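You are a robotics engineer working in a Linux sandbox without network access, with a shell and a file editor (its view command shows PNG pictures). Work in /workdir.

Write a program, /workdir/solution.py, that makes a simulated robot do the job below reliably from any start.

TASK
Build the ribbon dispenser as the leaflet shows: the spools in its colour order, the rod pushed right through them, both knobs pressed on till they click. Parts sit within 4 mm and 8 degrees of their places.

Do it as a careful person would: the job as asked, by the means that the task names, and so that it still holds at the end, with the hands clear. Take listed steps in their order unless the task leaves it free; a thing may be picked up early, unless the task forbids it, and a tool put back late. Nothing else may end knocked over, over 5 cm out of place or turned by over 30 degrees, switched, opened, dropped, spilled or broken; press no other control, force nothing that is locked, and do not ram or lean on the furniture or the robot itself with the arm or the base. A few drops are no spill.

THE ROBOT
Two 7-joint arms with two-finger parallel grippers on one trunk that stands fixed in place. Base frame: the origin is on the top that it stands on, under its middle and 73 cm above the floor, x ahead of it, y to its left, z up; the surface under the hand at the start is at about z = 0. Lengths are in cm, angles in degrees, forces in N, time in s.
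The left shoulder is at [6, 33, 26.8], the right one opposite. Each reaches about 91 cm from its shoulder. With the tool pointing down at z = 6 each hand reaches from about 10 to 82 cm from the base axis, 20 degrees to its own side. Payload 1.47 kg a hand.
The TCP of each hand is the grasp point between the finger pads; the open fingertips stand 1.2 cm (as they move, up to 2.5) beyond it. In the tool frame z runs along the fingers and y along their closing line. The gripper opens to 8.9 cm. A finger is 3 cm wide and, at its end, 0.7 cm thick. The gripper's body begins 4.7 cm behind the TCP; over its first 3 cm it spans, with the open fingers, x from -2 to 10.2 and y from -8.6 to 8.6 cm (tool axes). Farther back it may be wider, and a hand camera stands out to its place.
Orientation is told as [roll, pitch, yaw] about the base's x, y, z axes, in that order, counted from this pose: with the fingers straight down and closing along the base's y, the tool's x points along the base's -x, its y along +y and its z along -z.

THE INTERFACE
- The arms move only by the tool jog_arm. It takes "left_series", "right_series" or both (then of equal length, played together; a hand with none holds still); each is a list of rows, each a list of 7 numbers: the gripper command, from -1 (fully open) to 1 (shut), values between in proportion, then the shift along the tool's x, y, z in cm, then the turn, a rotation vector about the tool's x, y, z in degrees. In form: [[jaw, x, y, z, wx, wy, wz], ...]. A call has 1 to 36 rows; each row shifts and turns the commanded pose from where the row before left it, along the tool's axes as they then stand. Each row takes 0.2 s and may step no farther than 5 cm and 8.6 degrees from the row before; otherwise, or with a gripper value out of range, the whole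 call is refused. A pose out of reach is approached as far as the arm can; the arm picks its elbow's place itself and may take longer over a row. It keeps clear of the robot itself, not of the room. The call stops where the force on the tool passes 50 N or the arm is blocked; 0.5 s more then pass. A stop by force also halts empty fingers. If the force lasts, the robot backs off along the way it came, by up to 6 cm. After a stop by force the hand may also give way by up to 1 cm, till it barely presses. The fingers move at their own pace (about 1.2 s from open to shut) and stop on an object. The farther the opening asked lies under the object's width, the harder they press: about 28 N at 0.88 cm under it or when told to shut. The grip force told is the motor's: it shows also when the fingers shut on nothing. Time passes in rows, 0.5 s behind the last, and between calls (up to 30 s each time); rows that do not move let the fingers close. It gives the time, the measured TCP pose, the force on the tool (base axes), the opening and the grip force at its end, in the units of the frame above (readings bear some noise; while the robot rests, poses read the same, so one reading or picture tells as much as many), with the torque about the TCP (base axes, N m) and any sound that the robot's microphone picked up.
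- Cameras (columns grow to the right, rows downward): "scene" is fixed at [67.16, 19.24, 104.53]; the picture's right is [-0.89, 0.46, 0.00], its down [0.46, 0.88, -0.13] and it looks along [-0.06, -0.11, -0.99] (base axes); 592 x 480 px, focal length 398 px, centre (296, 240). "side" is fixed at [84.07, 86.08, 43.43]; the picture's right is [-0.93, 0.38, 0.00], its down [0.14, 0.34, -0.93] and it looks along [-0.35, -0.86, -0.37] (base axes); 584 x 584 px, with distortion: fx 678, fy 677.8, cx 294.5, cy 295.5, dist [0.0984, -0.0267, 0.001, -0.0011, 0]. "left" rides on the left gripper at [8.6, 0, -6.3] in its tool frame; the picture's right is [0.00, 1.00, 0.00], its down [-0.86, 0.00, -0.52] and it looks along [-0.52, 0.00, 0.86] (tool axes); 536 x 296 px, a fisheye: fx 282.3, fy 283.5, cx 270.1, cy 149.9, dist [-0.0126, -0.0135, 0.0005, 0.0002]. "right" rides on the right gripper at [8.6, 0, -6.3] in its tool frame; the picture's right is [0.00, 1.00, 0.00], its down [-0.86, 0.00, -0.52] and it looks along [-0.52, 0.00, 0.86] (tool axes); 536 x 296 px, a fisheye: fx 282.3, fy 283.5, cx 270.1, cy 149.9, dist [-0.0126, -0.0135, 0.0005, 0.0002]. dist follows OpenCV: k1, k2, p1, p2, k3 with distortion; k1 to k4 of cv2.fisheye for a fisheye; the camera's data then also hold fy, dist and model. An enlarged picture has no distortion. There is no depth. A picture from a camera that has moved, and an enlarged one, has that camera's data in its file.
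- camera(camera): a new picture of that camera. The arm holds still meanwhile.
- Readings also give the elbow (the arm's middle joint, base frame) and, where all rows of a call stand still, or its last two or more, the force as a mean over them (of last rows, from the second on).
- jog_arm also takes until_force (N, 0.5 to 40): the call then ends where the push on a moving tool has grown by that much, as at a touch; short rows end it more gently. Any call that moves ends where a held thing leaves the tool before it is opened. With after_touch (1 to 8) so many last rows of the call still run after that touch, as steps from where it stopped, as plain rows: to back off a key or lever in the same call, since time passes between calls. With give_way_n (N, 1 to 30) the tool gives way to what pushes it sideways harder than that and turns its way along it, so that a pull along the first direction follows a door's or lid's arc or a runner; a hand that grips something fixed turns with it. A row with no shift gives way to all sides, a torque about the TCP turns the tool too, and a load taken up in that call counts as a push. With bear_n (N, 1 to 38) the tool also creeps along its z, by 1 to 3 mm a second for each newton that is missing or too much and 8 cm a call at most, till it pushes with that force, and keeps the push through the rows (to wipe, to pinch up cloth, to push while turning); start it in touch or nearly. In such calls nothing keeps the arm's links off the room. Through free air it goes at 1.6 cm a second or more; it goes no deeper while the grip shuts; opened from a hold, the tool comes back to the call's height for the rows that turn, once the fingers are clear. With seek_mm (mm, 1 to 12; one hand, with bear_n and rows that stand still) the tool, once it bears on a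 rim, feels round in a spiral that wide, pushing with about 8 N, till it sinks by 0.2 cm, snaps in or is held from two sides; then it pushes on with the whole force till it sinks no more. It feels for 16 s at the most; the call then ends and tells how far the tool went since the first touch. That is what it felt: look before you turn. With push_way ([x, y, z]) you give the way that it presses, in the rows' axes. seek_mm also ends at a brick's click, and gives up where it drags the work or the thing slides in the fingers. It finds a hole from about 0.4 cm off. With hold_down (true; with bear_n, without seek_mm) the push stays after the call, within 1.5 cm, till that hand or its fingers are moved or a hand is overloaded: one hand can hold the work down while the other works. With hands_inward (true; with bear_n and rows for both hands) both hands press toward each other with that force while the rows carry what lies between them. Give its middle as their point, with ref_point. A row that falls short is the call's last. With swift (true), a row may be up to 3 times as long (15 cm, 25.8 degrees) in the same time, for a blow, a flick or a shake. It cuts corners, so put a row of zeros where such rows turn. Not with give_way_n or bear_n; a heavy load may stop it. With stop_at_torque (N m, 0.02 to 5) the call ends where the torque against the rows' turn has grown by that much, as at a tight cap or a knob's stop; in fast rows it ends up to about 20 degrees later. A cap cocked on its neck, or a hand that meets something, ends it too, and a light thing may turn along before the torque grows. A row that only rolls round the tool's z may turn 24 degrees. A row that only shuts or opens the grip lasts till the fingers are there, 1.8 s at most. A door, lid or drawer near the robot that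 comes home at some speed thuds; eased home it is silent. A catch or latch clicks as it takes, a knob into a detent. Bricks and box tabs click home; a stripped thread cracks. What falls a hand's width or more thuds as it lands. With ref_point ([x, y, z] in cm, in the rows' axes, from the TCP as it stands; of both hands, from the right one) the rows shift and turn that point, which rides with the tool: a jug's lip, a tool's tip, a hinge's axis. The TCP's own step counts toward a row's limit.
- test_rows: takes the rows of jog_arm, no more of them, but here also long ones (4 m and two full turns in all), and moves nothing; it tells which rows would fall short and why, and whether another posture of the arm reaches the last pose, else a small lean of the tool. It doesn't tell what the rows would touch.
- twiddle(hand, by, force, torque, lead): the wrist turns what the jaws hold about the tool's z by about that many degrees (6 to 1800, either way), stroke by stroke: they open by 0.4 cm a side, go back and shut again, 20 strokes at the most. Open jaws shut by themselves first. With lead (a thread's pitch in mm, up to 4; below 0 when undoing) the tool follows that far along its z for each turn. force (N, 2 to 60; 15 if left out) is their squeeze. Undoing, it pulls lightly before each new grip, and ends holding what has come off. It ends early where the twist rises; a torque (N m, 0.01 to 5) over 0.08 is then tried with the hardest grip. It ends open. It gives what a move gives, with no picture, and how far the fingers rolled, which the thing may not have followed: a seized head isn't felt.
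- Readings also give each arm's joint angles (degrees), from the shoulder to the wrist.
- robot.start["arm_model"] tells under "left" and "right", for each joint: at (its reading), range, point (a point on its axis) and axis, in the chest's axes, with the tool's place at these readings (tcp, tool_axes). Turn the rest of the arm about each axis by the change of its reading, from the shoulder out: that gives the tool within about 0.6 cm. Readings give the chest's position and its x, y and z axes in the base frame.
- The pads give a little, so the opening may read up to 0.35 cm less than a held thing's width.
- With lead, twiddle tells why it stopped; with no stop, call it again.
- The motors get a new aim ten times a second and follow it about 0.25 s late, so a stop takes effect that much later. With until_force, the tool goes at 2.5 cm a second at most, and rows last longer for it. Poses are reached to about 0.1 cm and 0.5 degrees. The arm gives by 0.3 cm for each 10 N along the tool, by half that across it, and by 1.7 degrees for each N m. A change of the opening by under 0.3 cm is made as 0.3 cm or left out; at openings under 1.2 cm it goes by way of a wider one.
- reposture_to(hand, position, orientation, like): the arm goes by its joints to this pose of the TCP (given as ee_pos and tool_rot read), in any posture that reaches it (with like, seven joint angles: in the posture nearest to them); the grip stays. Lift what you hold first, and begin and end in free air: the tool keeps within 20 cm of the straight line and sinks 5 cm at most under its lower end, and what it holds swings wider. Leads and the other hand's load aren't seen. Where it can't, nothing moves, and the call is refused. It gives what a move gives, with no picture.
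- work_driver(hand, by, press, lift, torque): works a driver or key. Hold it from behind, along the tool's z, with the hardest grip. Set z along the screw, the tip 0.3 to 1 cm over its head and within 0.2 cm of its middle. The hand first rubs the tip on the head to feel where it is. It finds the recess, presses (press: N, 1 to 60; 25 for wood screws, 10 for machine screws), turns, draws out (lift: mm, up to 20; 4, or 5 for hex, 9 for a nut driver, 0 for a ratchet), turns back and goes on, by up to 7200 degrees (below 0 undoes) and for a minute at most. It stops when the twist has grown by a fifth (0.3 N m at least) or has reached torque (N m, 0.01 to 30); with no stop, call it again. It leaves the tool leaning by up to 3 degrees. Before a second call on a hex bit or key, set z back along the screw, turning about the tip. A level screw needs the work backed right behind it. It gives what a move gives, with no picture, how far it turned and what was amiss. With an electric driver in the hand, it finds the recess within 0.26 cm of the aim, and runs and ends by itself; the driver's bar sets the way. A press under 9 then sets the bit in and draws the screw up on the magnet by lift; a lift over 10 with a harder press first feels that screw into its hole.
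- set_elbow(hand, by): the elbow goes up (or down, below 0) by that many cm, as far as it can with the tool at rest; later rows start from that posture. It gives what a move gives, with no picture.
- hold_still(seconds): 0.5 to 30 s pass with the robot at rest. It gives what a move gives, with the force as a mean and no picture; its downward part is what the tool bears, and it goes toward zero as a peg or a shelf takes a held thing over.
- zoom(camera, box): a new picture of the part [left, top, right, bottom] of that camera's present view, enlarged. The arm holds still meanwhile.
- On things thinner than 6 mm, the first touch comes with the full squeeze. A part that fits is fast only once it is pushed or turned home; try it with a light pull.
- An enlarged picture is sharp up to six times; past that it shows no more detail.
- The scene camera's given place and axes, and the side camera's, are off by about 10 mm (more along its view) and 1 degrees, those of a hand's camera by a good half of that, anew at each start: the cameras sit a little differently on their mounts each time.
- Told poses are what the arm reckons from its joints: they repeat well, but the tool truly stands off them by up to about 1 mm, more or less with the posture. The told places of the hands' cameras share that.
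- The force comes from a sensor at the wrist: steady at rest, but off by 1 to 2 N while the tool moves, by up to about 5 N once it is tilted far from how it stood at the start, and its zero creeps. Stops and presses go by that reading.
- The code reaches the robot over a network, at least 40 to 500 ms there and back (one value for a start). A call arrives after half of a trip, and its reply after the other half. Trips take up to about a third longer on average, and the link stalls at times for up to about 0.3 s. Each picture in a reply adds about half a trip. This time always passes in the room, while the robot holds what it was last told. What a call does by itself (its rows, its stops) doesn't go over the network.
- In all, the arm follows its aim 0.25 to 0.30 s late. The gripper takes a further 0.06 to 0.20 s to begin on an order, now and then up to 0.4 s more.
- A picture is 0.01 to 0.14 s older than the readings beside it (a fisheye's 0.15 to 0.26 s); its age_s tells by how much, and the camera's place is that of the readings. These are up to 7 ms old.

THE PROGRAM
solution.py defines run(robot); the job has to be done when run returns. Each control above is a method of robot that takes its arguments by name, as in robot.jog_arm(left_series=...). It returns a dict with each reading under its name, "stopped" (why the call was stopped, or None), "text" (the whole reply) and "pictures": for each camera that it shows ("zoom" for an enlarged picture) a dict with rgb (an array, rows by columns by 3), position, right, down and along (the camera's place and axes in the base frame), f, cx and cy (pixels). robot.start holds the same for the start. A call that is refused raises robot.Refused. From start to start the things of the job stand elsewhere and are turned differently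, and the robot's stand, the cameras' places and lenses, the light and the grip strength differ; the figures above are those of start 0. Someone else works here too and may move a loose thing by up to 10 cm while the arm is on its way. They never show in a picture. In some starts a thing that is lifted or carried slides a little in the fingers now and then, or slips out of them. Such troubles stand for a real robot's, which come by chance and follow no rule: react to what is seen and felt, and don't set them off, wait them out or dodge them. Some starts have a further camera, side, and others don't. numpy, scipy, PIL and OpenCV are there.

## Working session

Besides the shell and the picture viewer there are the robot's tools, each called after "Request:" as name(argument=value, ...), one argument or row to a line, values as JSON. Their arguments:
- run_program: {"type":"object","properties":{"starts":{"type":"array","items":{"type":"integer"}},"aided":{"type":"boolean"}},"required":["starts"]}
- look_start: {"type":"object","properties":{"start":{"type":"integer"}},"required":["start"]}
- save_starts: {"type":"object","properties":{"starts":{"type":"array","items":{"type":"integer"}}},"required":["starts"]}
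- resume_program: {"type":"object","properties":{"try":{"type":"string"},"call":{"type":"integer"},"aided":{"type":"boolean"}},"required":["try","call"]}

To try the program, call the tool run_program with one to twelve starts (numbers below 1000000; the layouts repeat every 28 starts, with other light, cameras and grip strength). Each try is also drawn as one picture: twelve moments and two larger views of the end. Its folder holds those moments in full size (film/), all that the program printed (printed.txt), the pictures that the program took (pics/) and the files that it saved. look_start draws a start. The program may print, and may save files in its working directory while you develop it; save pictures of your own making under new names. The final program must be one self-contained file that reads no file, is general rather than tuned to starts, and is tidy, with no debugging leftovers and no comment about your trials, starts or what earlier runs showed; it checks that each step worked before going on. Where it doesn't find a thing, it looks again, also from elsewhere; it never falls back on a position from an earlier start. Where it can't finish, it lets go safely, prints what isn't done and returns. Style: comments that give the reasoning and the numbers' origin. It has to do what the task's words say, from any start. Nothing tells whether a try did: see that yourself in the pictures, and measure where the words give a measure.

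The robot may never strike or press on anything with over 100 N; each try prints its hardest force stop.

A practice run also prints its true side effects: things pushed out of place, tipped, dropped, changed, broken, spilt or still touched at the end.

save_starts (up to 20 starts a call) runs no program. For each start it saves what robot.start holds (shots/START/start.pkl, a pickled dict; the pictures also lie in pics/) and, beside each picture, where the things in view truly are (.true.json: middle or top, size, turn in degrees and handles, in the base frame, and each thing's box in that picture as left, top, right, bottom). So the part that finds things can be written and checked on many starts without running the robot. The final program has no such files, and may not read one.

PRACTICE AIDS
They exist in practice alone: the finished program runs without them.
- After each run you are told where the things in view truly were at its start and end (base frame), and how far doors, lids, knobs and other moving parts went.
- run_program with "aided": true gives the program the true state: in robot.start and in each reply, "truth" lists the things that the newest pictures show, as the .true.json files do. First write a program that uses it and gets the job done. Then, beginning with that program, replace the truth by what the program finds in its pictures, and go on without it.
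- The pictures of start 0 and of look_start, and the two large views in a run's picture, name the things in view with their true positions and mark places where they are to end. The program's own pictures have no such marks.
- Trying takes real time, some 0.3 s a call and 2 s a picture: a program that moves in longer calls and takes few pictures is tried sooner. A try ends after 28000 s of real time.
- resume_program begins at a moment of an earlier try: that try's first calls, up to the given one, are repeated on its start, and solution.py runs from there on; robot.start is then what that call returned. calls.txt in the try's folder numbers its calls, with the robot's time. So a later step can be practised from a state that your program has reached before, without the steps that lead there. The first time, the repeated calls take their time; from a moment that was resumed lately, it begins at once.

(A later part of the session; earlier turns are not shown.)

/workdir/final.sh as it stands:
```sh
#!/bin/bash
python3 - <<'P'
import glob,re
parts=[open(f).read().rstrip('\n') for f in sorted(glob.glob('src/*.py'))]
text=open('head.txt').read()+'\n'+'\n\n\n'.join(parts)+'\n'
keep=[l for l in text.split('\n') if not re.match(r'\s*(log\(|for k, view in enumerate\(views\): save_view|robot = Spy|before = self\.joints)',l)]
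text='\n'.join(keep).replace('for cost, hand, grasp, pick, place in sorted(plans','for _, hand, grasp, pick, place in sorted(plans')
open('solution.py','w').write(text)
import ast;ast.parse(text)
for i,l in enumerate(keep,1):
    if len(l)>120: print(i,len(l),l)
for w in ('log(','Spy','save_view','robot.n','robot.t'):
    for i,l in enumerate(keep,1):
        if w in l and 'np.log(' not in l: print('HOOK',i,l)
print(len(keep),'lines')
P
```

```bash
cd /workdir && cat src/g_bench.py
```

```text
# --------------------------------------------------------------------------------------------------
# The bench: what stands where, and how the hands get about among it
# --------------------------------------------------------------------------------------------------

PARK_HEIGHT = 38     # the fingertips then clear the leaflet's top edge, 26 cm up, by a hand's width
PARK_SPOTS = {"left": (42, 17), "right": (42, -17)}  # from the shoulders
LIGHT_TOUCH = 4      # N: above the sensor's error in motion, below the 6 N at which the mat begins to slide
LINK_RADIUS = 5.3    # of the arm's links and joints
SWIVELS = spread(45, 15)  # of the elbow, out of its highest place
# The upper arm's root is thicker and bulges towards the trunk: balls, by their offset, their place along it and radius.
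ARM_ROOT = np.array([(4, 0, 6.75), (4, 3, 6.75), (4, 6, 6.75), (3, 9, 6.9), (2, 12, 6.4), (0, 7, 6.3), (0, 10, 6.3)])


class Bench:
    def __init__(self, robot):
        self.robot = robot
        self.hands = [Hand(robot, side) for side in ("left", "right")]
        self.away = set()  # the parked hands
        self.base, self.ground, self.leaflet, self.holders, self.parts = Thing(BASE, None), [], [], [], []

    def things(self, *but):
        return [thing for thing in [self.base, *self.leaflet, *self.holders, *self.parts]
                if thing.frame is not None and thing not in but]

    def move_base(self, change):
        """The base has turned out to lie elsewhere; so then does the mat, with all that is on it."""
        for thing in self.ground + self.things(*self.leaflet):
            thing.frame = change @ thing.frame
        for hand in self.hands:
            hand.base = change @ hand.base

    def nearest_hand(self, point):
        return min(self.hands, key=lambda hand: np.linalg.norm(point - hand.shoulder))

    def yaws(self, *turns):
        """Headings that are counted from the base's."""
        return heading(self.base.frame[:3, 0]) + np.array(turns)

    # ---- Room to move

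    def room(self, tool, opening, *but):
        """How near the gripper comes to anything."""
        skin = apply(tool, gripper_shape(round(opening, 1)).skin)
        return min((thing.distance(skin) for thing in self.ground + self.things(*but)), default=2)

    def elbow_room(self, hand, tool, swivel):
        """How near the arm beyond its root comes to the leaflet, the one tall thing on the bench; 2 cm are ample."""
        spine = hand.posture(tool, swivel)
        if spine is None:
            return -LINK_RADIUS
        points = np.vstack(np.linspace(spine[:-1], spine[1:], 20))
        points = points[np.linalg.norm(points - hand.shoulder, axis=1) > 9]
        return min((thing.distance(points, LINK_RADIUS + 2) - LINK_RADIUS for thing in self.leaflet), default=2)

    def arm_room(self, hand, tool, swivel):
        """The same with the arm's root, which may be within a few mm of the leaflet's corner all the time."""
        spine, room = hand.posture(tool, swivel), self.elbow_room(hand, tool, swivel)
        if spine is None:
            return room
        upper = unit(spine[1] - spine[0])
        inward = unit(np.cross(Z, upper)) * np.sign(hand.shoulder[1] * hand.lean_back(spine))
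        balls = spine[0] + ARM_ROOT[:, :2] @ [inward, upper]
        return min([room, *[(thing.distances(balls) - ARM_ROOT[:, 2]).min() for thing in self.leaflet]])

    def arm_fits(self, hand, tool):
        return any(self.elbow_room(hand, tool, swivel) > 0.6 for swivel in sorted(SWIVELS, key=abs))

    def strays(self, tool):
        """Whether the gripper is where unknown things may stand."""
        skin = apply(tool, gripper_shape(FULL_OPENING).skin)
        return bool(self.ground) and Thing(UNCHARTED, self.base.frame).distance(skin) < 1

    def passes(self, hand, tool):
        if hand.load:  # with room for it to slide down in the fingers
            skin = apply(tool @ hand.load.frame, hand.load.shape.skin) - Z
            if min(thing.distance(skin) for thing in self.ground + self.things()) < 0.7:
                return False
        return (hand.keeps_off_wall(tool, 13) and self.room(tool, max(hand.width, hand.opening)) > 1.0
                and not self.strays(tool) and self.arm_fits(hand, tool))

    def route(self, hand, target):
        """Up, across and down again, no higher than it takes to clear everything; None if no height does."""
        for height in np.arange(min(hand.tool[2, 3], target[2, 3]), PARK_HEIGHT + 5):
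            start, end = (hand.raised(tool, height) for tool in (hand.tool, target))
            way = hand.between(start, end, 1.5)
            stops = [start, hand.raised(way[len(way) // 2], 0), end]
            if all(self.passes(hand, tool) for leg in zip(stops, stops[1:]) for tool in hand.between(*leg, 1.5)):
                return stops
        return None

    def follow(self, hand, targets, then=None):
        """Moves through the targets in stretches, between which the elbow is put in order.

        Left to itself it wanders, in the end to the wall behind. So it is kept straight up or, where the upper
        arm may graze the leaflet on the way or at the pose that it is then to take, steered step by step.
        """
        poses, done = hand.path(targets, 3.5), 0
        tools = [*poses, poses[-1] if then is None else then]
        rooms = np.array([[self.arm_room(hand, tool, swivel) for swivel in SWIVELS] for tool in tools])
        tight = (rooms.min(1) < 1) & [hand.keeps_off_wall(tool, -6) for tool in tools]  # an upright arm can't swivel
        for index, steer in enumerate(tight[1:]):
            if index > done and (steer or index in (done + 9, len(poses) - 1)):
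                stretch, done = poses[done + 1:index + 1], index
                if not any(map(self.strays, stretch)):
                    hand.move(*stretch, step=2.0 if hand.load else 3.6)
                elif hand.feel(*stretch, force=LIGHT_TOUCH + 1, step=0.5):
                    raise Mishap(f"the {hand.side} hand met something")
            if steer:
                self.steer_elbow(hand, rooms[index], rooms[index + 1:][tight[index + 1:]].min(0))
            elif index == done and not tight[index] and self.passes(hand, hand.tool):
                hand.untwist()

    def steer_elbow(self, hand, here, ahead):
        """To the swivel with the most room, ahead and on the elbow's way to it; of equal ones a near, small one."""
        now = hand.swivel()
        on_the_way = [here[(SWIVELS - now) * (SWIVELS - swivel) <= 0].min() for swivel in SWIVELS]
        effort = (abs(SWIVELS - now) + 2 * abs(SWIVELS)) / 600
        hand.swing_elbow(SWIVELS[np.argmax(np.minimum(ahead, on_the_way) - effort)])

    def travel(self, hand, target, then=None, alone=True):
        """Brings the hand to the target; unless it is a helper, the other hand makes way first."""
        for other in self.hands:
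            if alone and other is not hand:
                self.park(other)
        ends = self.route(hand, target)
        if ends is None:
            raise Mishap(f"no free way for the {hand.side} hand")
        self.away.discard(hand)
        self.follow(hand, [*ends, target], then)

    def park(self, hand):
        """Out to its own side, clear of the other arm and of the scene camera's view, with the upper arm upright."""
        if hand not in self.away:
            target = shift(*hand.shoulder[:2] + PARK_SPOTS[hand.side], PARK_HEIGHT) @ FINGERS_DOWN
            ends = self.route(hand, target) if self.leaflet else None
            self.follow(hand, ends or [shift(z=PARK_HEIGHT - hand.tool[2, 3]) @ hand.tool, target])
            self.away.add(hand)

    def go_and_see(self, hand, point, yaws, pitches, distance, alone=True):
        """Takes the first of these stands that has room, with the point in the middle of the picture. False if none."""
        for pitch, yaw in itertools.product(pitches, yaws):
            tool = turn(Z, yaw) @ turn(Y, pitch) @ FINGERS_DOWN
            tool = pose(point - apply(tool @ hand.mount, distance * Z), tool[:3, :3])
            hand.opening = FULL_OPENING
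            if hand.reaches(tool) and self.arm_fits(hand, tool) and self.room(tool, FULL_OPENING) > 1.5:
                if self.route(hand, tool):
                    self.travel(hand, tool, alone=alone)
                    return True
        return False

    # ---- The hands' cameras

    def calibrate(self, hand):
        """Finds how the camera sits on its mount, and the base's exact pose, from views of the base all round."""
        fits, hand.base, hand.mount = [], self.base.frame, hand.told_mount
        for y, roll, pitch, distance in ((6, 0, -10, 27), (8, 0, 0, 19), (8, -80, 0, 19), (-6, -40, -20, 19),
                                         (-6, 70, 0, 19), (8, 60, 20, 19), (10, 110, 0, 21), (10, -30, -20, 21)):
            spot = apply(hand.base, (1.5, y, 0))
            if len(fits) == 6 or not self.go_and_see(hand, spot, [hand.bearing(pose(spot)) + roll], [pitch], distance):
                continue
            view = hand.look(apply(hand.base, grid((-4, 7), (y - 7, y + 7), [0])) if fits else None)
            view.grey = hand.grey = mat_hue(view, hand.base)
            # The scene camera is up to 4 cm off; a hand's views disagree by up to 2 cm till they are reconciled.
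            fit = self.fit_base(view, hand.base, (4.5, 2.2, 2.2, 1.0)[min(len(fits), 3)])
            log(' view', fit.quality, difference(pose(), fit.frame), difference(hand.base, fit.frame)[:3])
            if fit.quality > 0.45:
                fits.append(fit)
                hand.base = pose(fit.point) @ turn(Z, heading(fit.frame[:3, 0]))
                fits = self.reconcile(hand, fits) if len(fits) > 2 else fits
        if len(fits) > 3:  # pictures tell the height to 3 mm only
            fits = self.reconcile(hand, fits, height=self.touch(hand, apply(hand.base, (4.0, 3.0, 0))))
        log('calib', hand.side, np.r_[difference(hand.told_mount, hand.mount), hand.base[:2, 3], heading(hand.base[:3, 0])].round(3).tolist(), hand.base[2, 3], [round(float(f.quality), 2) for f in fits])
        if sum(fit.quality > 0.55 for fit in fits) < 4:
            raise Mishap(f"the {hand.side} camera's views of the base don't agree")
        for thing in [self.base, *self.ground]:
            thing.frame = hand.base

    def fit_base(self, view, guess, reach):
        """The base within reach cm of the guess. It fits nearly as well one pocket or one chamfer's width aside."""
        slack, step = (1, 1, 1, 1, 1, 2), max(reach / 15, 0.2)
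        fit = best_fit(BASE, [guess @ turn(Z, spin) for spin in spread(reach / 1.5, 1.5)],
                       grid(spread(reach, step), spread(reach, step), spread(reach / 1.5, 2.5 * step)),
                       [view], slack, self.leaflet, blur=0.2)
        fit = max((Fit(BASE, fit.frame @ shift(y=aside), [view], slack, self.leaflet)
                   for aside in spread(reach + 1, POCKET_PITCH)), key=lambda fit: fit.quality)
        for _ in range(2):
            offsets = grid(*[spread(0.3, 0.05)] * 2, spread(0.3, 0.15)) @ view.camera[:3, :3].T
            fit = max(fit, best_fit(BASE, [fit.frame], offsets, [view], slack, self.leaflet, blur=0.04),
                      key=lambda fit: fit.quality)
        return fit

    def reconcile(self, hand, fits, height=None):
        """Sets the camera's mount and the base's pose so that all these fits agree; gives them as they then are."""
        def misses(values):
            hand.mount = hand.told_mount @ nudge(values[:6])
            hand.base = shift(*values[6:8], values[8] if height is None else height) @ turn(Z, values[9])
            residuals = [values[:6]]
            for view, local, pixels, normals, weights, _ in (match for fit in fits for match in fit.matches):
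                view.camera = view.tool @ hand.mount
                residuals.append(weights * ((view.project(apply(hand.base, local)) - pixels) * normals).sum(1))
            return np.concatenate(residuals)

        views = [match[0] for fit in fits for match in fit.matches]
        values = np.r_[difference(hand.told_mount, hand.mount), hand.base[:3, 3], heading(hand.base[:3, 0])]
        for _ in range(3):  # with the views in agreement, edges that lie close together are told apart anew
            values = least_squares(misses, values, loss="soft_l1", f_scale=1.0).x
            misses(values)
            fits = [Fit(BASE, hand.base, [view], (0.003, 0.003, 0.003, 0.01, 0.01, 0.01), self.leaflet, reach=0.06)
                    for view in views]
        return fits

    def touch(self, hand, spot):
        """The height of the surface near the spot, as the fingertips feel it."""
        hand.opening = 1.8
        tool = pose(spot + fingertip(hand.opening) * Z) @ turn(Z, heading(spot - hand.shoulder)) @ FINGERS_DOWN
        self.travel(hand, shift(z=2) @ tool)
        if not hand.feel(shift(z=-2) @ tool, force=4, step=0.15):
            raise Mishap(f"the {hand.side} hand doesn't feel the base")
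        height = hand.tool[2, 3] - fingertip(hand.width)
        hand.move(shift(z=4) @ tool)
        return height
```

```bash
cd /workdir && cat src/i_job.py | sed -n 1,290p
```

```text
# --------------------------------------------------------------------------------------------------
# Building
# --------------------------------------------------------------------------------------------------

# Where to aim, in units of what a chamfer takes up: twice straight at the place, then at two rings round it.
AIMS = [(0, 0)] * 2 + [(radius * np.cos(angle), radius * np.sin(angle)) for radius, first in ((1, 90), (2, 0))
                       for angle in np.radians(first + np.array([0, 180, 60, 240, 120, 300]))]
FIRM_TOUCH = 9    # N: slides a part down a chamfer
CLICK_FORCE = 42  # N: push fits take up to about 35 N; the arm stops itself at 50
PLAY = 0.35       # cm: as far beside its seat a part may be seen; the task allows 0.4
ROD_CLEAR = ROD_LENGTH + 1.2  # with the handle this far out, the tip is in plain sight before the first hole


class Builder(Finder):
    def __init__(self, robot):
        super().__init__(robot)
        self.leaflet_home = None  # where it is to go back to, if it had to make way

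    # ---- Choosing a grasp

    def plan(self, part, start, goal):
        """The hand, the grasp, and the tool's poses for taking the part and for setting it at the goal; or None."""
        def options(hand, frame, grasp):
            tools = [frame @ grasp.tool for frame in part.alike(frame)]
            return [(angle_between(tool[:3, 2], -Z), hand.lean_and_roll(tool)[1], tool) for tool in tools
                    if tool[2, 2] < -0.5 and hand.reaches(tool)]

        def usable(hand, tool, width, margin):
            if id(tool) not in checked:
                checked[id(tool)] = (
                    self.room(tool, width, part) > 0.1 and self.arm_fits(hand, tool)
                    and all(self.arm_fits(hand, shift(z=up) @ tool @ shift(z=-back)) for up, back in ((5, 0), (0, 5)))
                    and all(self.room(tool @ shift(z=-back), width + margin, part) > 0.1 for back in (0, 1.5, 3, 5)))
            return checked[id(tool)]

        plans, checked = [], {}
        far_end = apply(goal, ROD_LENGTH * Y) if part.kind is RODS else start[:3, 3]
        open_side = self.base.frame[:3, :3] @ part.open_side
        to_seat = np.allclose(goal, self.base.frame @ part.seat)
        for hand, grasp in itertools.product(self.hands, part.kind.grasps):
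            # Best are the nearer hand, upright fingers, a wrist far from its stops and a camera with a free view.
            cost = grasp.cost + np.linalg.norm(far_end - hand.shoulder) / 10
            plans += [(cost + (lean0 + lean1) / 10 + abs(roll1 - roll0) / 120 + (max(abs(roll0), abs(roll1)) / 150) ** 4
                       - 0.7 * place[:3, 0] @ open_side, hand, grasp, pick, place)
                      for (lean0, roll0, pick), (lean1, roll1, place)
                      in itertools.product(options(hand, start, grasp), options(hand, goal, grasp))]
        for cost, hand, grasp, pick, place in sorted(plans, key=lambda plan: plan[0]):
            # Leaning over the spools, the camera would see neither a plate's tenon nor its slot.
            blind = part.kind is PLATES and to_seat and place[:3, 2] @ open_side > 0.4 and place[:3, 0] @ open_side < 0
            if not blind and usable(hand, place, grasp.width, 0.6) and usable(hand, pick, grasp.width, 1.2):
                log('plan', part.name, hand.side, cost, hand.lean_and_roll(pick), hand.lean_and_roll(place), len(plans), len(checked))
                return hand, grasp, pick, place
        return None

    def tool_for(self, hand, part, goal, near):
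        """The tool's pose, near the given one, that brings the held part to the goal."""
        return part.nearest_alike(goal, near @ hand.load.frame) @ inverse(hand.load.frame)

    # ---- Close looks

    def measure(self, hand, part, doubt):
        """The part's exact place, from just over it. One view tells depth poorly: doubt is that of its known height."""
        skin = apply(part.frame, part.shape.skin)
        view = hand.look(surroundings(skin[np.linalg.norm((skin - hand.tool[:3, 3])[:, :2], axis=1) < 11], 0.7))
        fit = best_fit(part.shape, [part.frame], grid(spread(1, 0.1), spread(1, 0.1), spread(doubt, 0.2)), [view],
                       (0.5, 0.5, doubt, 0.3, 0.3, 3), self.things(part), blur=0.08, pivot=pose(part.point))
        log('measure', part.name, fit.quality, fit.point, difference(part.frame, fit.frame))
        if fit.quality < SEEN:
            raise Mishap(f"the {part.name} isn't where it should be")
        part.frame = fit.frame

    def measure_load(self, hand):
        """How the held part sits. Between the flat pads it can only slide, or turn about their closing line.

        One view hardly tells a shift along the line of sight. So the plainest account is taken that no other clearly
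        betters: the part sits as it was taken, or it has slid along the fingers, or it has slid some other way.
        """
        load, round_the_pads = hand.load, grid((-1, 5), (-3, 3), (0, 5))
        view = hand.look(apply(hand.tool, np.vstack([apply(load.frame, load.shape.skin), round_the_pads])))
        held, pivot = hand.tool @ load.frame, hand.tool @ shift(z=1.5)
        tilt = 0.01 if load.shape is ROD else 24  # the gleam on the rod would feign a tilt
        reach, least = (4, 0.65) if load.shape is BAR else (1.5, SEEN)  # the bar's long edges fit anywhere along it
        slack = np.array([0.3, 0.08, 0.3, 0.3, tilt / 8, 0.3])
        frames = [pivot @ turn(Y, angle) @ inverse(pivot) @ held for angle in spread(tilt, 2)]
        fit = Fit(load.shape, held, [view], slack * (1, 1, 0.01, 1, 1, 1), self.things(), 0.15, pivot)
        log(' load', fit.quality, difference(pivot, fit.frame @ inverse(held) @ pivot), hand.width)
        for sideways, inward in ((0.01, 0), (reach, 1.5)):
            if not inward or fit.quality < least + 0.1:
                along = spread(1.5 + inward, 0.1) - inward  # a knock may drive it far in; farther out it would fall
                offsets = grid(spread(sideways, 0.1), [0], along) @ hand.tool[:3, :3].T
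                slid = best_fit(load.shape, frames, offsets, [view], slack * (sideways, 1, 1, 1, 1, 1), self.things(),
                                blur=0.08, pivot=pivot)
                if slid.quality > fit.quality + 0.08:
                    log(' slid', slid.quality, difference(pivot, slid.frame @ inverse(held) @ pivot))
                    fit = slid
        if fit.quality < least or not hand.holding:
            raise Mishap("the held part isn't seen between the fingers")
        load.frame = inverse(hand.tool) @ fit.frame
        return view

    def measure_base(self, hand, views, mark, doubt=0.02):
        """The base has play in its cleats and the mat may creep: its place anew, and its heading, in doubt by so much.

        The mark is what is looked for: the base itself, or a part that sits on it without play.
        """
        screens = self.things(mark) + ([Thing(hand.load.shape, hand.tool @ hand.load.frame)] if hand.load else [])
        slack, pivot = (0.05, 0.05, 1e-4, 1e-4, 1e-4, doubt), pose(hand.tool[:3, 3])
        guess = hand.base @ inverse(self.base.frame) @ mark.frame
        fit = Fit(mark.shape, guess, views, slack, screens, 0.07, pivot)
        frames = [pivot @ turn(Z, spin) @ inverse(pivot) @ guess for spin in spread(2 * doubt, 0.25)]
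        moved = best_fit(mark.shape, frames, grid(spread(0.6, 0.04), spread(0.6, 0.04), [0]), views, slack, screens,
                         blur=0.03, pivot=pivot)
        log(' base', fit.quality, fit.count, difference(guess, fit.frame)[[0, 1, 5]], moved.quality, difference(guess, moved.frame)[[0, 1, 5]])
        if moved.quality > fit.quality + max(0.03, 12 / (fit.count + 1)):  # a dozen points may agree by chance
            fit = moved
        if fit.quality > SEEN:
            self.move_base(fit.frame @ inverse(guess))
        elif fit.quality < 0.2 and fit.count > 80:
            raise Mishap("the base isn't where it was")

    # ---- Taking and setting down

    def pick(self, hand, part, grasp, tool):
        hand.opening = grasp.width + 1.2
        self.travel(hand, tool @ shift(z=-5), then=tool)
        before = part.frame
        self.measure(hand, part, 0.02)
        tool = part.nearest_alike(part.frame, before) @ inverse(before) @ tool
        stopped = (hand.feel(tool @ shift(z=-4), tool @ shift(z=-0.6), force=6, step=0.5)
                   or hand.feel(tool, force=6, step=0.2))
        log(' at', stopped, difference(tool, hand.tool), hand.force)
        if apart(hand.tool, tool)[0] > 0.4:
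            raise Mishap(f"the fingers met something on the way to the {part.name}")
        if stopped:  # on the mat
            hand.move(shift(z=0.15) @ hand.tool)
        hand.set_opening(grasp.width - 1.0)
        log(' grip', hand.width, hand.force)
        if not -0.4 < hand.width - grasp.width < 0.2:  # the pads give
            hand.set_opening(grasp.width + 1.2)
            raise Mishap(f"the fingers missed the {part.name}")
        hand.load, part.frame = Thing(part.shape, inverse(hand.tool) @ part.frame), None

    def lift(self, hand, part):
        if hand.feel(shift(z=2.5) @ hand.aim, force=FIRM_TOUCH + 3, step=0.5):
            self.let_go(hand, part)
            raise Mishap(f"the {part.name} is stuck")

    def lower(self, hand, part, seat, place):
        """Sets the held part into its pocket or on to its pins: by sight, and then by feel."""
        def height():
            return part.off(hand.tool @ hand.load.frame, hand.base @ seat)[1]

        up, lever = shift(z=part.kind.hover), part.shape.bounds.half.max()
        # Once the bar is on, it hides the base near the pins and serves as the mark instead.
        mark = next((other for other in self.parts if other.kind is BARS and other.done), self.base)
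        place = self.tool_for(hand, part, hand.base @ seat, place)
        self.travel(hand, shift(z=1.5) @ up @ place, then=place)
        for x, y in AIMS:
            if hand.feel(up @ place, force=6, step=0.4):  # it has slid down in the fingers
                hand.move(shift(z=0.7) @ hand.tool)
            self.measure_base(hand, [self.measure_load(hand), hand.look()], mark)
            goal = hand.base @ shift(0.13 * x, 0.13 * y) @ seat @ turn(Z, 0.5 * x * np.sign(y))
            place = self.tool_for(hand, part, goal, place)
            hand.settle(up @ place, lever)
            log(' hover', difference(up @ place, hand.tool))
            touched = hand.feel(shift(z=-0.3 - part.kind.hover) @ hand.aim, force=LIGHT_TOUCH, step=0.15)
            log(' down', touched, height(), difference(place, hand.tool), hand.force)
            if height() > 0.2:
                hand.press(FIRM_TOUCH, floor=place[2, 3] + 0.2)
                self.measure_load(hand)
                log(' pressed', height())
            elif not touched:
                self.measure_load(hand)
            if height() < part.kind.caught:
                return
        raise Mishap(f"the {part.name} doesn't go in")

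    def fingers_over(self, hand, point, yaw, opening):
        """Brings the fingertips over the point, closing across this heading; gives the tool's pose for touching it."""
        tools = [pose(point + fingertip(opening) * Z) @ turn(Z, yaw + side) @ FINGERS_DOWN for side in (0, 180)]
        tool = min(filter(hand.reaches, tools), key=lambda tool: abs(hand.lean_and_roll(tool)[1]), default=tools[0])
        hand.opening = opening
        self.travel(hand, shift(z=2.5) @ tool)
        hand.set_opening(opening)
        return tool

    def let_go(self, hand, part):
        part.frame, hand.load = hand.tool @ hand.load.frame, None
        hand.set_opening(hand.width + 0.65)
        hand.move(hand.tool @ shift(z=-5), step=1.0)

    # ---- The rod

    def strung(self, frame):
        """The spools and plates that a rod in this pose passes through."""
        return [part for part in self.parts if part.kind in (SPOOLS, PLATES) and part.frame is not None
                and Thing(ROD, frame).distance(part.point[None]) < 1.2]

    def point_rod(self, hand, tip):
        """Notes that the held rod points at this place."""
        hand.load.frame = hand.load.frame @ swing(-Y, apply(inverse(hand.tool @ hand.load.frame), tip))

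    def sight_tip(self, hand, rod):
        """The rod's tip is out of its own hand's sight, so the other hand looks how it stands to the first hole."""
        helper, plate = next(other for other in self.hands if other is not hand), self.parts[self.parts.index(rod) - 1]
        tip = helper.base @ inverse(hand.base) @ hand.tool @ hand.load.frame @ shift(y=-ROD_LENGTH)
        views = [helper.look(surroundings(tip[:3, 3] - tip[:3, 1], 2.5))
                 for yaws, pitches in (((30, 15, 45, 150), (20, 5)), ((100, 80, 120, 150), (0, -15)))
                 if self.go_and_see(helper, tip[:3, 3], self.yaws(*yaws), pitches, 19, alone=False)]
        self.park(helper)
        if len(views) < 2:
            return
        hole = best_fit(PLATE, [helper.base @ plate.seat], grid(*[spread(0.3, 0.06)] * 3), views,
                        (0.1, 0.1, 0.1, 0.3, 0.3, 0.3), self.things(plate), blur=0.05)
        seen = best_fit(ROD_TIP, [tip], grid(spread(1, 0.1), spread(0.5, 0.1), spread(2, 0.1)) @ tip[:3, :3].T, views,
                        (0.2, 0.2, 0.2, 0.1, 0.1, 0.1), self.things(), blur=0.06)
        log(' tip', hole.quality, difference(helper.base @ plate.seat, hole.frame)[:3], seen.quality, difference(tip, seen.frame)[:3])
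        for k, view in enumerate(views): save_view(view, [hole, seen], f'tip{self.robot.n}_{k}')
        if min(hole.quality, seen.quality) > SEEN:
            self.point_rod(hand, (hand.base @ plate.seat)[:3, 3] + seen.point - hole.point)

    def thread(self, hand, rod, place):
        """Pushes the rod through the row, a hand's width at a time, till its handle meets the plate.

        It goes in without force. Where it doesn't, it is drawn right out and aimed anew.
        """
        def ends():
            """The handle and the tip, from the mouth of the first hole: y is outward along the axis."""
            return apply(inverse(hand.base @ rod.seat) @ hand.tool @ hand.load.frame, [0 * Y, -ROD_LENGTH * Y])

        def tool(out, x=0, z=0):
            """With the handle on the axis and that far out, and the tip that far aside."""
            goal = hand.base @ rod.seat @ shift(y=out) @ swing(-Y, np.array([x, -ROD_LENGTH, z]))
            return self.tool_for(hand, rod, goal, place)

        if not self.strung(hand.tool @ hand.load.frame):
            self.lift(hand, rod)
            self.travel(hand, tool(ROD_CLEAR + 1))
            hand.move(tool(ROD_CLEAR), step=0.3)
        for misses, aim in enumerate(0.2 * np.array(AIMS[:6])):
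            blocked = False
            while not blocked and ends()[0][1] > 1.2:
                if ends()[0][1] > 4:  # nearer, the plate hides the handle
                    self.measure_load(hand)
                tip = ends()[1]
                if tip[1] > 0:
                    hand.settle(tool(ROD_CLEAR), 10)
                    self.sight_tip(hand, rod)
                elif tip[2] < -0.2:  # the holes bear it up
                    self.point_rod(hand, apply(hand.base @ rod.seat, (*tip[:2], -0.2)))
                out = ends()[0][1]
                blocked = hand.feel(tool(out, *aim), tool(max(out - 8, 0.8), *aim),
                                    force=LIGHT_TOUCH + misses / 2, step=0.2)
                log(' push', blocked, ends().round(2).tolist(), hand.force)
            if ends()[0][1] <= 1.2:  # the tip is out of the far plate
                hand.feel(tool(-0.25, *aim), force=LIGHT_TOUCH, step=0.06)
                log(' push', 'end', ends().round(2).tolist(), hand.force)
            if ends()[0][1] < 0.2:
                return
            self.unthread(hand)
        raise Mishap("the rod doesn't go through")

    def unthread(self, hand):
        """Draws the held rod back along itself, out of all that it passes through."""
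        rod = hand.tool @ hand.load.frame
        if parts := self.strung(rod):
            way = ROD_CLEAR + max(apply(inverse(rod), part.point)[1] + part.shape.bounds.half[1] for part in parts)
            end = pose(way * rod[:3, 1]) @ hand.aim
            # Where it binds in a hole, a steady pull would drag the mat along; short tugs gain some mm each.
            if all(hand.feel(end, force=LIGHT_TOUCH + 2, step=0.5) for _ in range(15)):
                raise Mishap("the rod is stuck")

    # ---- A fallen leaflet that overhangs the work

    def make_way(self):
        """Slides it a hand's width, down the middle of the ways that are free. False if that is no remedy."""
        if self.leaflet_home is not None or not fallen(self.leaflet[0].frame):
            return False
        skin = np.vstack([apply(thing.frame, thing.shape.skin) for thing in self.leaflet])
        others = [*self.things(*self.leaflet), Thing(UNCHARTED, self.base.frame),
                  *[Thing(part.shape, self.base.frame @ part.seat) for part in self.parts]]
        ways = [way for way in (turn(Z, yaw)[:3, 0] for yaw in range(0, 360, 10))
                if all(other.distance(skin + step * way) > other.distance(skin, upto=0.8) - 0.3
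                       for step in range(1, 10) for other in others)]
        if ways:
            board, way = self.leaflet[0].frame, unit(sum(ways))
            self.leaflet_home = pose(3 * way) @ board  # short of what it lay against, and within the 5 cm allowed
            self.slide_leaflet(pose(9 * way) @ board)
        return bool(ways)
```

```bash
cd /workdir && sed -n 290,525p src/i_job.py
```

```text
    def slide_leaflet(self, goal):
        """With the fingers astride its ridge and bearing on it lightly, till it is seen at the goal.

        It may slew on the way, so it is led by the end that is near the work.
        """
        for _ in range(6):
            board = self.leaflet[0].frame
            yaw, way = heading(board[:3, 1]), (goal - board)[:3, 3] * (1, 1, 0)
            log('slide', way, yaw)
            if np.linalg.norm(way) < 1.2:
                return
            ridge = apply(board @ LEAFLET_TO_FOOT, [-12 * Y, 12 * Y])
            spot = ridge[np.linalg.norm(ridge - self.base.point, axis=1).argmin()]
            hand, middle = self.nearest_hand(spot), pose(board[:3, 3])
            tool = self.fingers_over(hand, spot, yaw, opening=2.0)
            hand.feel(shift(z=-3.5) @ tool, force=LIGHT_TOUCH)
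            log(' ridge', hand.tool[:3, 3] - tool[:3, 3], hand.force)
            end = pose(way) @ middle @ turn(Z, heading(goal[:3, 1]) - yaw) @ inverse(middle) @ hand.aim
            hand.jog([*np.zeros((8, 6)), *hand.steps_to([end], 0.4)], bear_n=6)  # the push builds up in the still rows
            log(' slid', hand.tool[:3, 3] - tool[:3, 3], hand.force)
            self.set_leaflet(shift(*(hand.tool - tool)[:2, 3]) @ board)
            hand.set_opening(5.0)
            hand.move(shift(z=5) @ hand.tool, step=1.0)
            next(self.surveys())
        raise Mishap("the leaflet doesn't slide as it should")

    # ---- One part from its place to its seat

    def carry(self, part):
        lock = {SPOOLS: RODS, PLATES: RODS, BARS: KNOBS}.get(part.kind)
        if any(other.done and other.kind is lock for other in self.parts):
            raise Lost(f"the {part.name} sits askew and is locked in")
        seat, (hand, grasp, tool, place) = self.next_move(part)
        self.pick(hand, part, grasp, tool)
        if part.kind is RODS and seat is part.seat:
            self.thread(hand, part, place)
            self.let_go(hand, part)
        else:
            self.lift(hand, part)
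            self.lower(hand, part, seat, place)
            self.let_go(hand, part)
            part.frame = part.nearest_alike(hand.base @ seat, part.frame)
            self.measure(hand, part, part.kind.caught)

    def next_move(self, part):
        """To its seat or, where no grasp serves both places, to a free place from which it can be taken further."""
        base, homes = self.base.frame, self.free_homes(part)
        for place in [part.seat, *homes]:
            if plan := self.plan(part, part.frame, base @ place):
                return place, plan
        for place in self.open_places(part) if self.plan(part, part.frame, part.frame) else ():
            plan = self.plan(part, part.frame, base @ place)
            if plan and any(self.plan(part, base @ place, base @ further) for further in [part.seat, *homes]):
                return place, plan
        if any(other.home is not None and apart(base @ other.home, part.frame)[0] < 0.5 for other in self.parts):
            if not self.make_way():
                raise Lost(f"the {part.name} or its place is out of reach")
            return self.next_move(part)
        self.shove(part)
        raise Mishap(f"no grasp for the {part.name} where it lay")

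    def shove(self, part):
        """With shut fingers, pushes a part that lies too near something out into the open."""
        def room(offset):
            return min(thing.distance(skin + offset + 0.3 * Z, 3) for thing in self.things(part))

        def free(tool):
            return hand.reaches(tool) and self.room(tool, 0, part) > 0.1 and self.arm_fits(hand, tool)

        hand, skin = self.nearest_hand(part.point), apply(part.frame, part.shape.skin)
        middle = (skin.min(0) + skin.max(0)) / 2
        pushes = [length * turn(Z, yaw)[:3, 0] for length in (4, 8, 12) for yaw in self.yaws(*range(0, 360, 15))]
        pushes = [push for push in pushes if all(room(offset) > -0.15 for offset in np.linspace(0, push, 9)[1:])]
        pushes.sort(key=room, reverse=True)
        outward = unit(np.cross(middle - hand.shoulder, Z))  # leaning about this, the fingers reach farther
        for lean, push, aside, roll in itertools.product((0, 30), pushes, (0, -1.2, 1.2), (90, -90)):
            behind = turn(Z, heading(push)) @ shift(((skin - middle) @ unit(push)).min() - 1.5, aside) @ turn(Z, roll)
            start = (pose(middle + behind[:3, 3]) @ turn(outward, lean)
                     @ pose((fingertip(0) - 0.05) * Z, behind[:3, :3]) @ FINGERS_DOWN)
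            if all(free(pose(offset) @ start) for offset in np.linspace(0, push, 9)):
                hand.opening = 0
                self.travel(hand, shift(z=5) @ start, then=start)
                hand.set_opening(0)
                hand.feel(start, pose(push) @ start, force=LIGHT_TOUCH + 1)
                return

    def free_homes(self, part):
        """Where parts of its kind lay at first and none lies now."""
        kin = [other for other in self.parts if other.kind is part.kind]
        taken = [other.point for other in kin if other.frame is not None]
        return [other.home for other in sorted(kin, key=lambda other: other is not part) if other.home is not None
                and all(np.linalg.norm((self.base.frame @ other.home)[:3, 3] - point) > 1.5 for point in taken)][:3]

    def open_places(self, part):
        """A dozen ways for it to lie on the most open spot of the mat."""
        spots = grid(range(0, 18, 2), range(-30, 31, 2), [-BASE_HEIGHT])
        room = np.min([thing.distances(apply(self.base.frame, spots)) for thing in self.things(part)], axis=0)
        return [pose(spots[room.argmax()]) @ rest for rest in part.kind.rests[::len(part.kind.rests) // 13 + 1]]

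    def caught(self, part):
        """Whether it stands in its seat, though perhaps not all the way down."""
        beside, over = part.off(part.frame, self.base.frame @ part.seat)
        log(' off', part.name, beside, over)
        return beside < PLAY and over < part.kind.caught + 0.1

    def press_home(self, part, force):
        """With shut fingers on its top; their height tells whether it is down."""
        hand = self.nearest_hand(part.point)
        top = apply(hand.base @ part.seat, part.shape.painted.mean(0) * (1, 1, 0)
                    + (part.shape.bounds.centre + part.shape.bounds.half) * Z)
        tool = self.fingers_over(hand, top, heading(hand.base[:3, 0]), opening=0)
        hand.feel(shift(z=-0.5) @ tool, force=LIGHT_TOUCH, step=0.2)
        log(' top', hand.tool[2, 3] - tool[2, 3], hand.force)
        if hand.tool[2, 3] < tool[2, 3] + part.kind.caught + 0.1:
            hand.press(force, floor=tool[2, 3] - 0.5)
        over = hand.tool[2, 3] - tool[2, 3]
        log(' top', over, hand.clicks)
        hand.move(shift(z=4) @ tool, step=1.0)
        if abs(over) > 0.3:
            raise Mishap(f"the {part.name} isn't home")

    def install(self, part, sure=True):
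        clicks = sum(hand.clicks for hand in self.hands)
        for attempt in range(7):
            log('==', part.name, attempt, 'call', self.robot.n, 't', self.robot.t)
            try:
                if not sure or part.frame is None:
                    self.locate(part)
                if not self.caught(part):
                    self.carry(part)
                if not self.caught(part):
                    raise Mishap(f"the {part.name} isn't in its place yet")
                if part.kind is KNOBS:
                    self.press_home(part, CLICK_FORCE)
                    if sum(hand.clicks for hand in self.hands) == clicks:
                        self.press_home(part, CLICK_FORCE + 3)
                elif part.kind is BARS or part.off(part.frame, self.base.frame @ part.seat)[1] > 0.25:
                    self.press_home(part, FIRM_TOUCH + 3 * attempt)
                part.frame, part.done = self.base.frame @ part.seat, True
                return
            except (Mishap, self.robot.Refused) as mishap:
                log('MISHAP', mishap, self.robot.n)
                print(f"{part.name}: {mishap}")
                self.free_hands(part)
                sure = False
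        raise Lost(f"the {part.name} can't be put in its place")

    def put_back(self, hand, part):
        for place in self.free_homes(part) + self.open_places(part):
            tool = self.tool_for(hand, part, hand.base @ place, hand.tool)
            if hand.reaches(tool) and self.arm_fits(hand, tool) and self.room(tool, hand.width + 0.6) > 0.1:
                return self.lower(hand, part, place, tool)

    def free_hands(self, part):
        """After a mishap: sets down what is still held, and rises out of the work."""
        for hand in self.hands:
            with contextlib.suppress(Mishap, self.robot.Refused):
                if hand.load and hand.holding:
                    if part.kind is RODS:
                        self.unthread(hand)
                    self.lift(hand, part)
                    self.put_back(hand, part)
            with contextlib.suppress(Mishap, self.robot.Refused):
                if hand.load and hand.holding:
                    hand.feel(shift(z=-hand.tool[2, 3]) @ hand.tool, force=LIGHT_TOUCH)
            with contextlib.suppress(Mishap, self.robot.Refused):
                if hand.load:
                    self.let_go(hand, part)
                elif hand not in self.away:
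                    hand.move(hand.tool @ shift(z=-4), step=1.0)

    # ---- The whole job

    def inspect(self, parts):
        """Looks along the base, takes its pose anew, and gives those of the parts that aren't seen in their seats."""
        hand, views = self.nearest_hand(apply(self.base.frame, ROD_LENGTH * Y)), []
        for y, yaw in ((-9, -35), (0, 0), (9, 35)):
            spot = apply(hand.base, (2, y, 1))
            if self.go_and_see(hand, spot, self.yaws(yaw, 0, -70, -110), (0, -20), 22):
                views.append(hand.look(apply(hand.base, grid((-4, 7), (y - 7, y + 7), [1]))))
        self.measure_base(hand, views, self.base, doubt=0.5)
        doubtful = []
        for part in parts:
            goal, slack, screens = hand.base @ part.seat, (0.2, 0.2, 0.2, 1, 1, 1), self.things(part)
            offsets = grid(spread(0.3, 0.1), spread(1.5 if part.kind is RODS else 0.3, 0.1), spread(0.3, 0.1))
            fit = max(Fit(part.shape, goal, views, slack, screens),
                      best_fit(part.shape, [goal], offsets @ goal[:3, :3].T, views, slack, screens, blur=0.08, tries=1),
                      key=lambda fit: fit.quality)
            log(' inspect', part.name, fit.quality, fit.count, part.off(fit.frame, goal))
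            if fit.quality < SEEN or max(part.off(fit.frame, goal)) > PLAY:
                doubtful.append(part)
        return doubtful

    def build(self):
        """In the leaflet's order, with a look at the work before the rod, after it, and at the end."""
        rod = next(index for index, part in enumerate(self.parts) if part.kind is RODS)
        for stage in (self.parts[:rod], [self.parts[rod]], self.parts):
            for part in stage:
                if not part.done:
                    self.install(part)
            for part in self.inspect(stage):
                part.done = False
                self.install(part, sure=False)

    def tidy_up(self):
        chores = [functools.partial(self.park, hand) for hand in self.hands]
        if self.leaflet_home is not None:
            chores.insert(0, functools.partial(self.slide_leaflet, self.leaflet_home))
        for chore in chores:
            try:
                chore()
            except (Lost, Mishap, self.robot.Refused) as trouble:
                print(f"Not tidied up: {trouble}")


def run(robot):
    robot = Spy(robot)
    builder = Builder(robot)
    try:
        try:
            builder.take_stock()
        except (Mishap, robot.Refused) as mishap:
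            print(f"Looking again: {mishap}")
            builder.take_stock()
        builder.build()
    except (Lost, Mishap, robot.Refused) as trouble:
        print(f"Stopped: {trouble}")
    builder.tidy_up()
    left = [part.name for part in builder.parts if not part.done] if builder.parts else ["all of it"]
    print(f"Not done: {', '.join(left)}." if left else "The dispenser is built.")
    log('END', robot.n, robot.t, [h.clicks for h in builder.hands])
```

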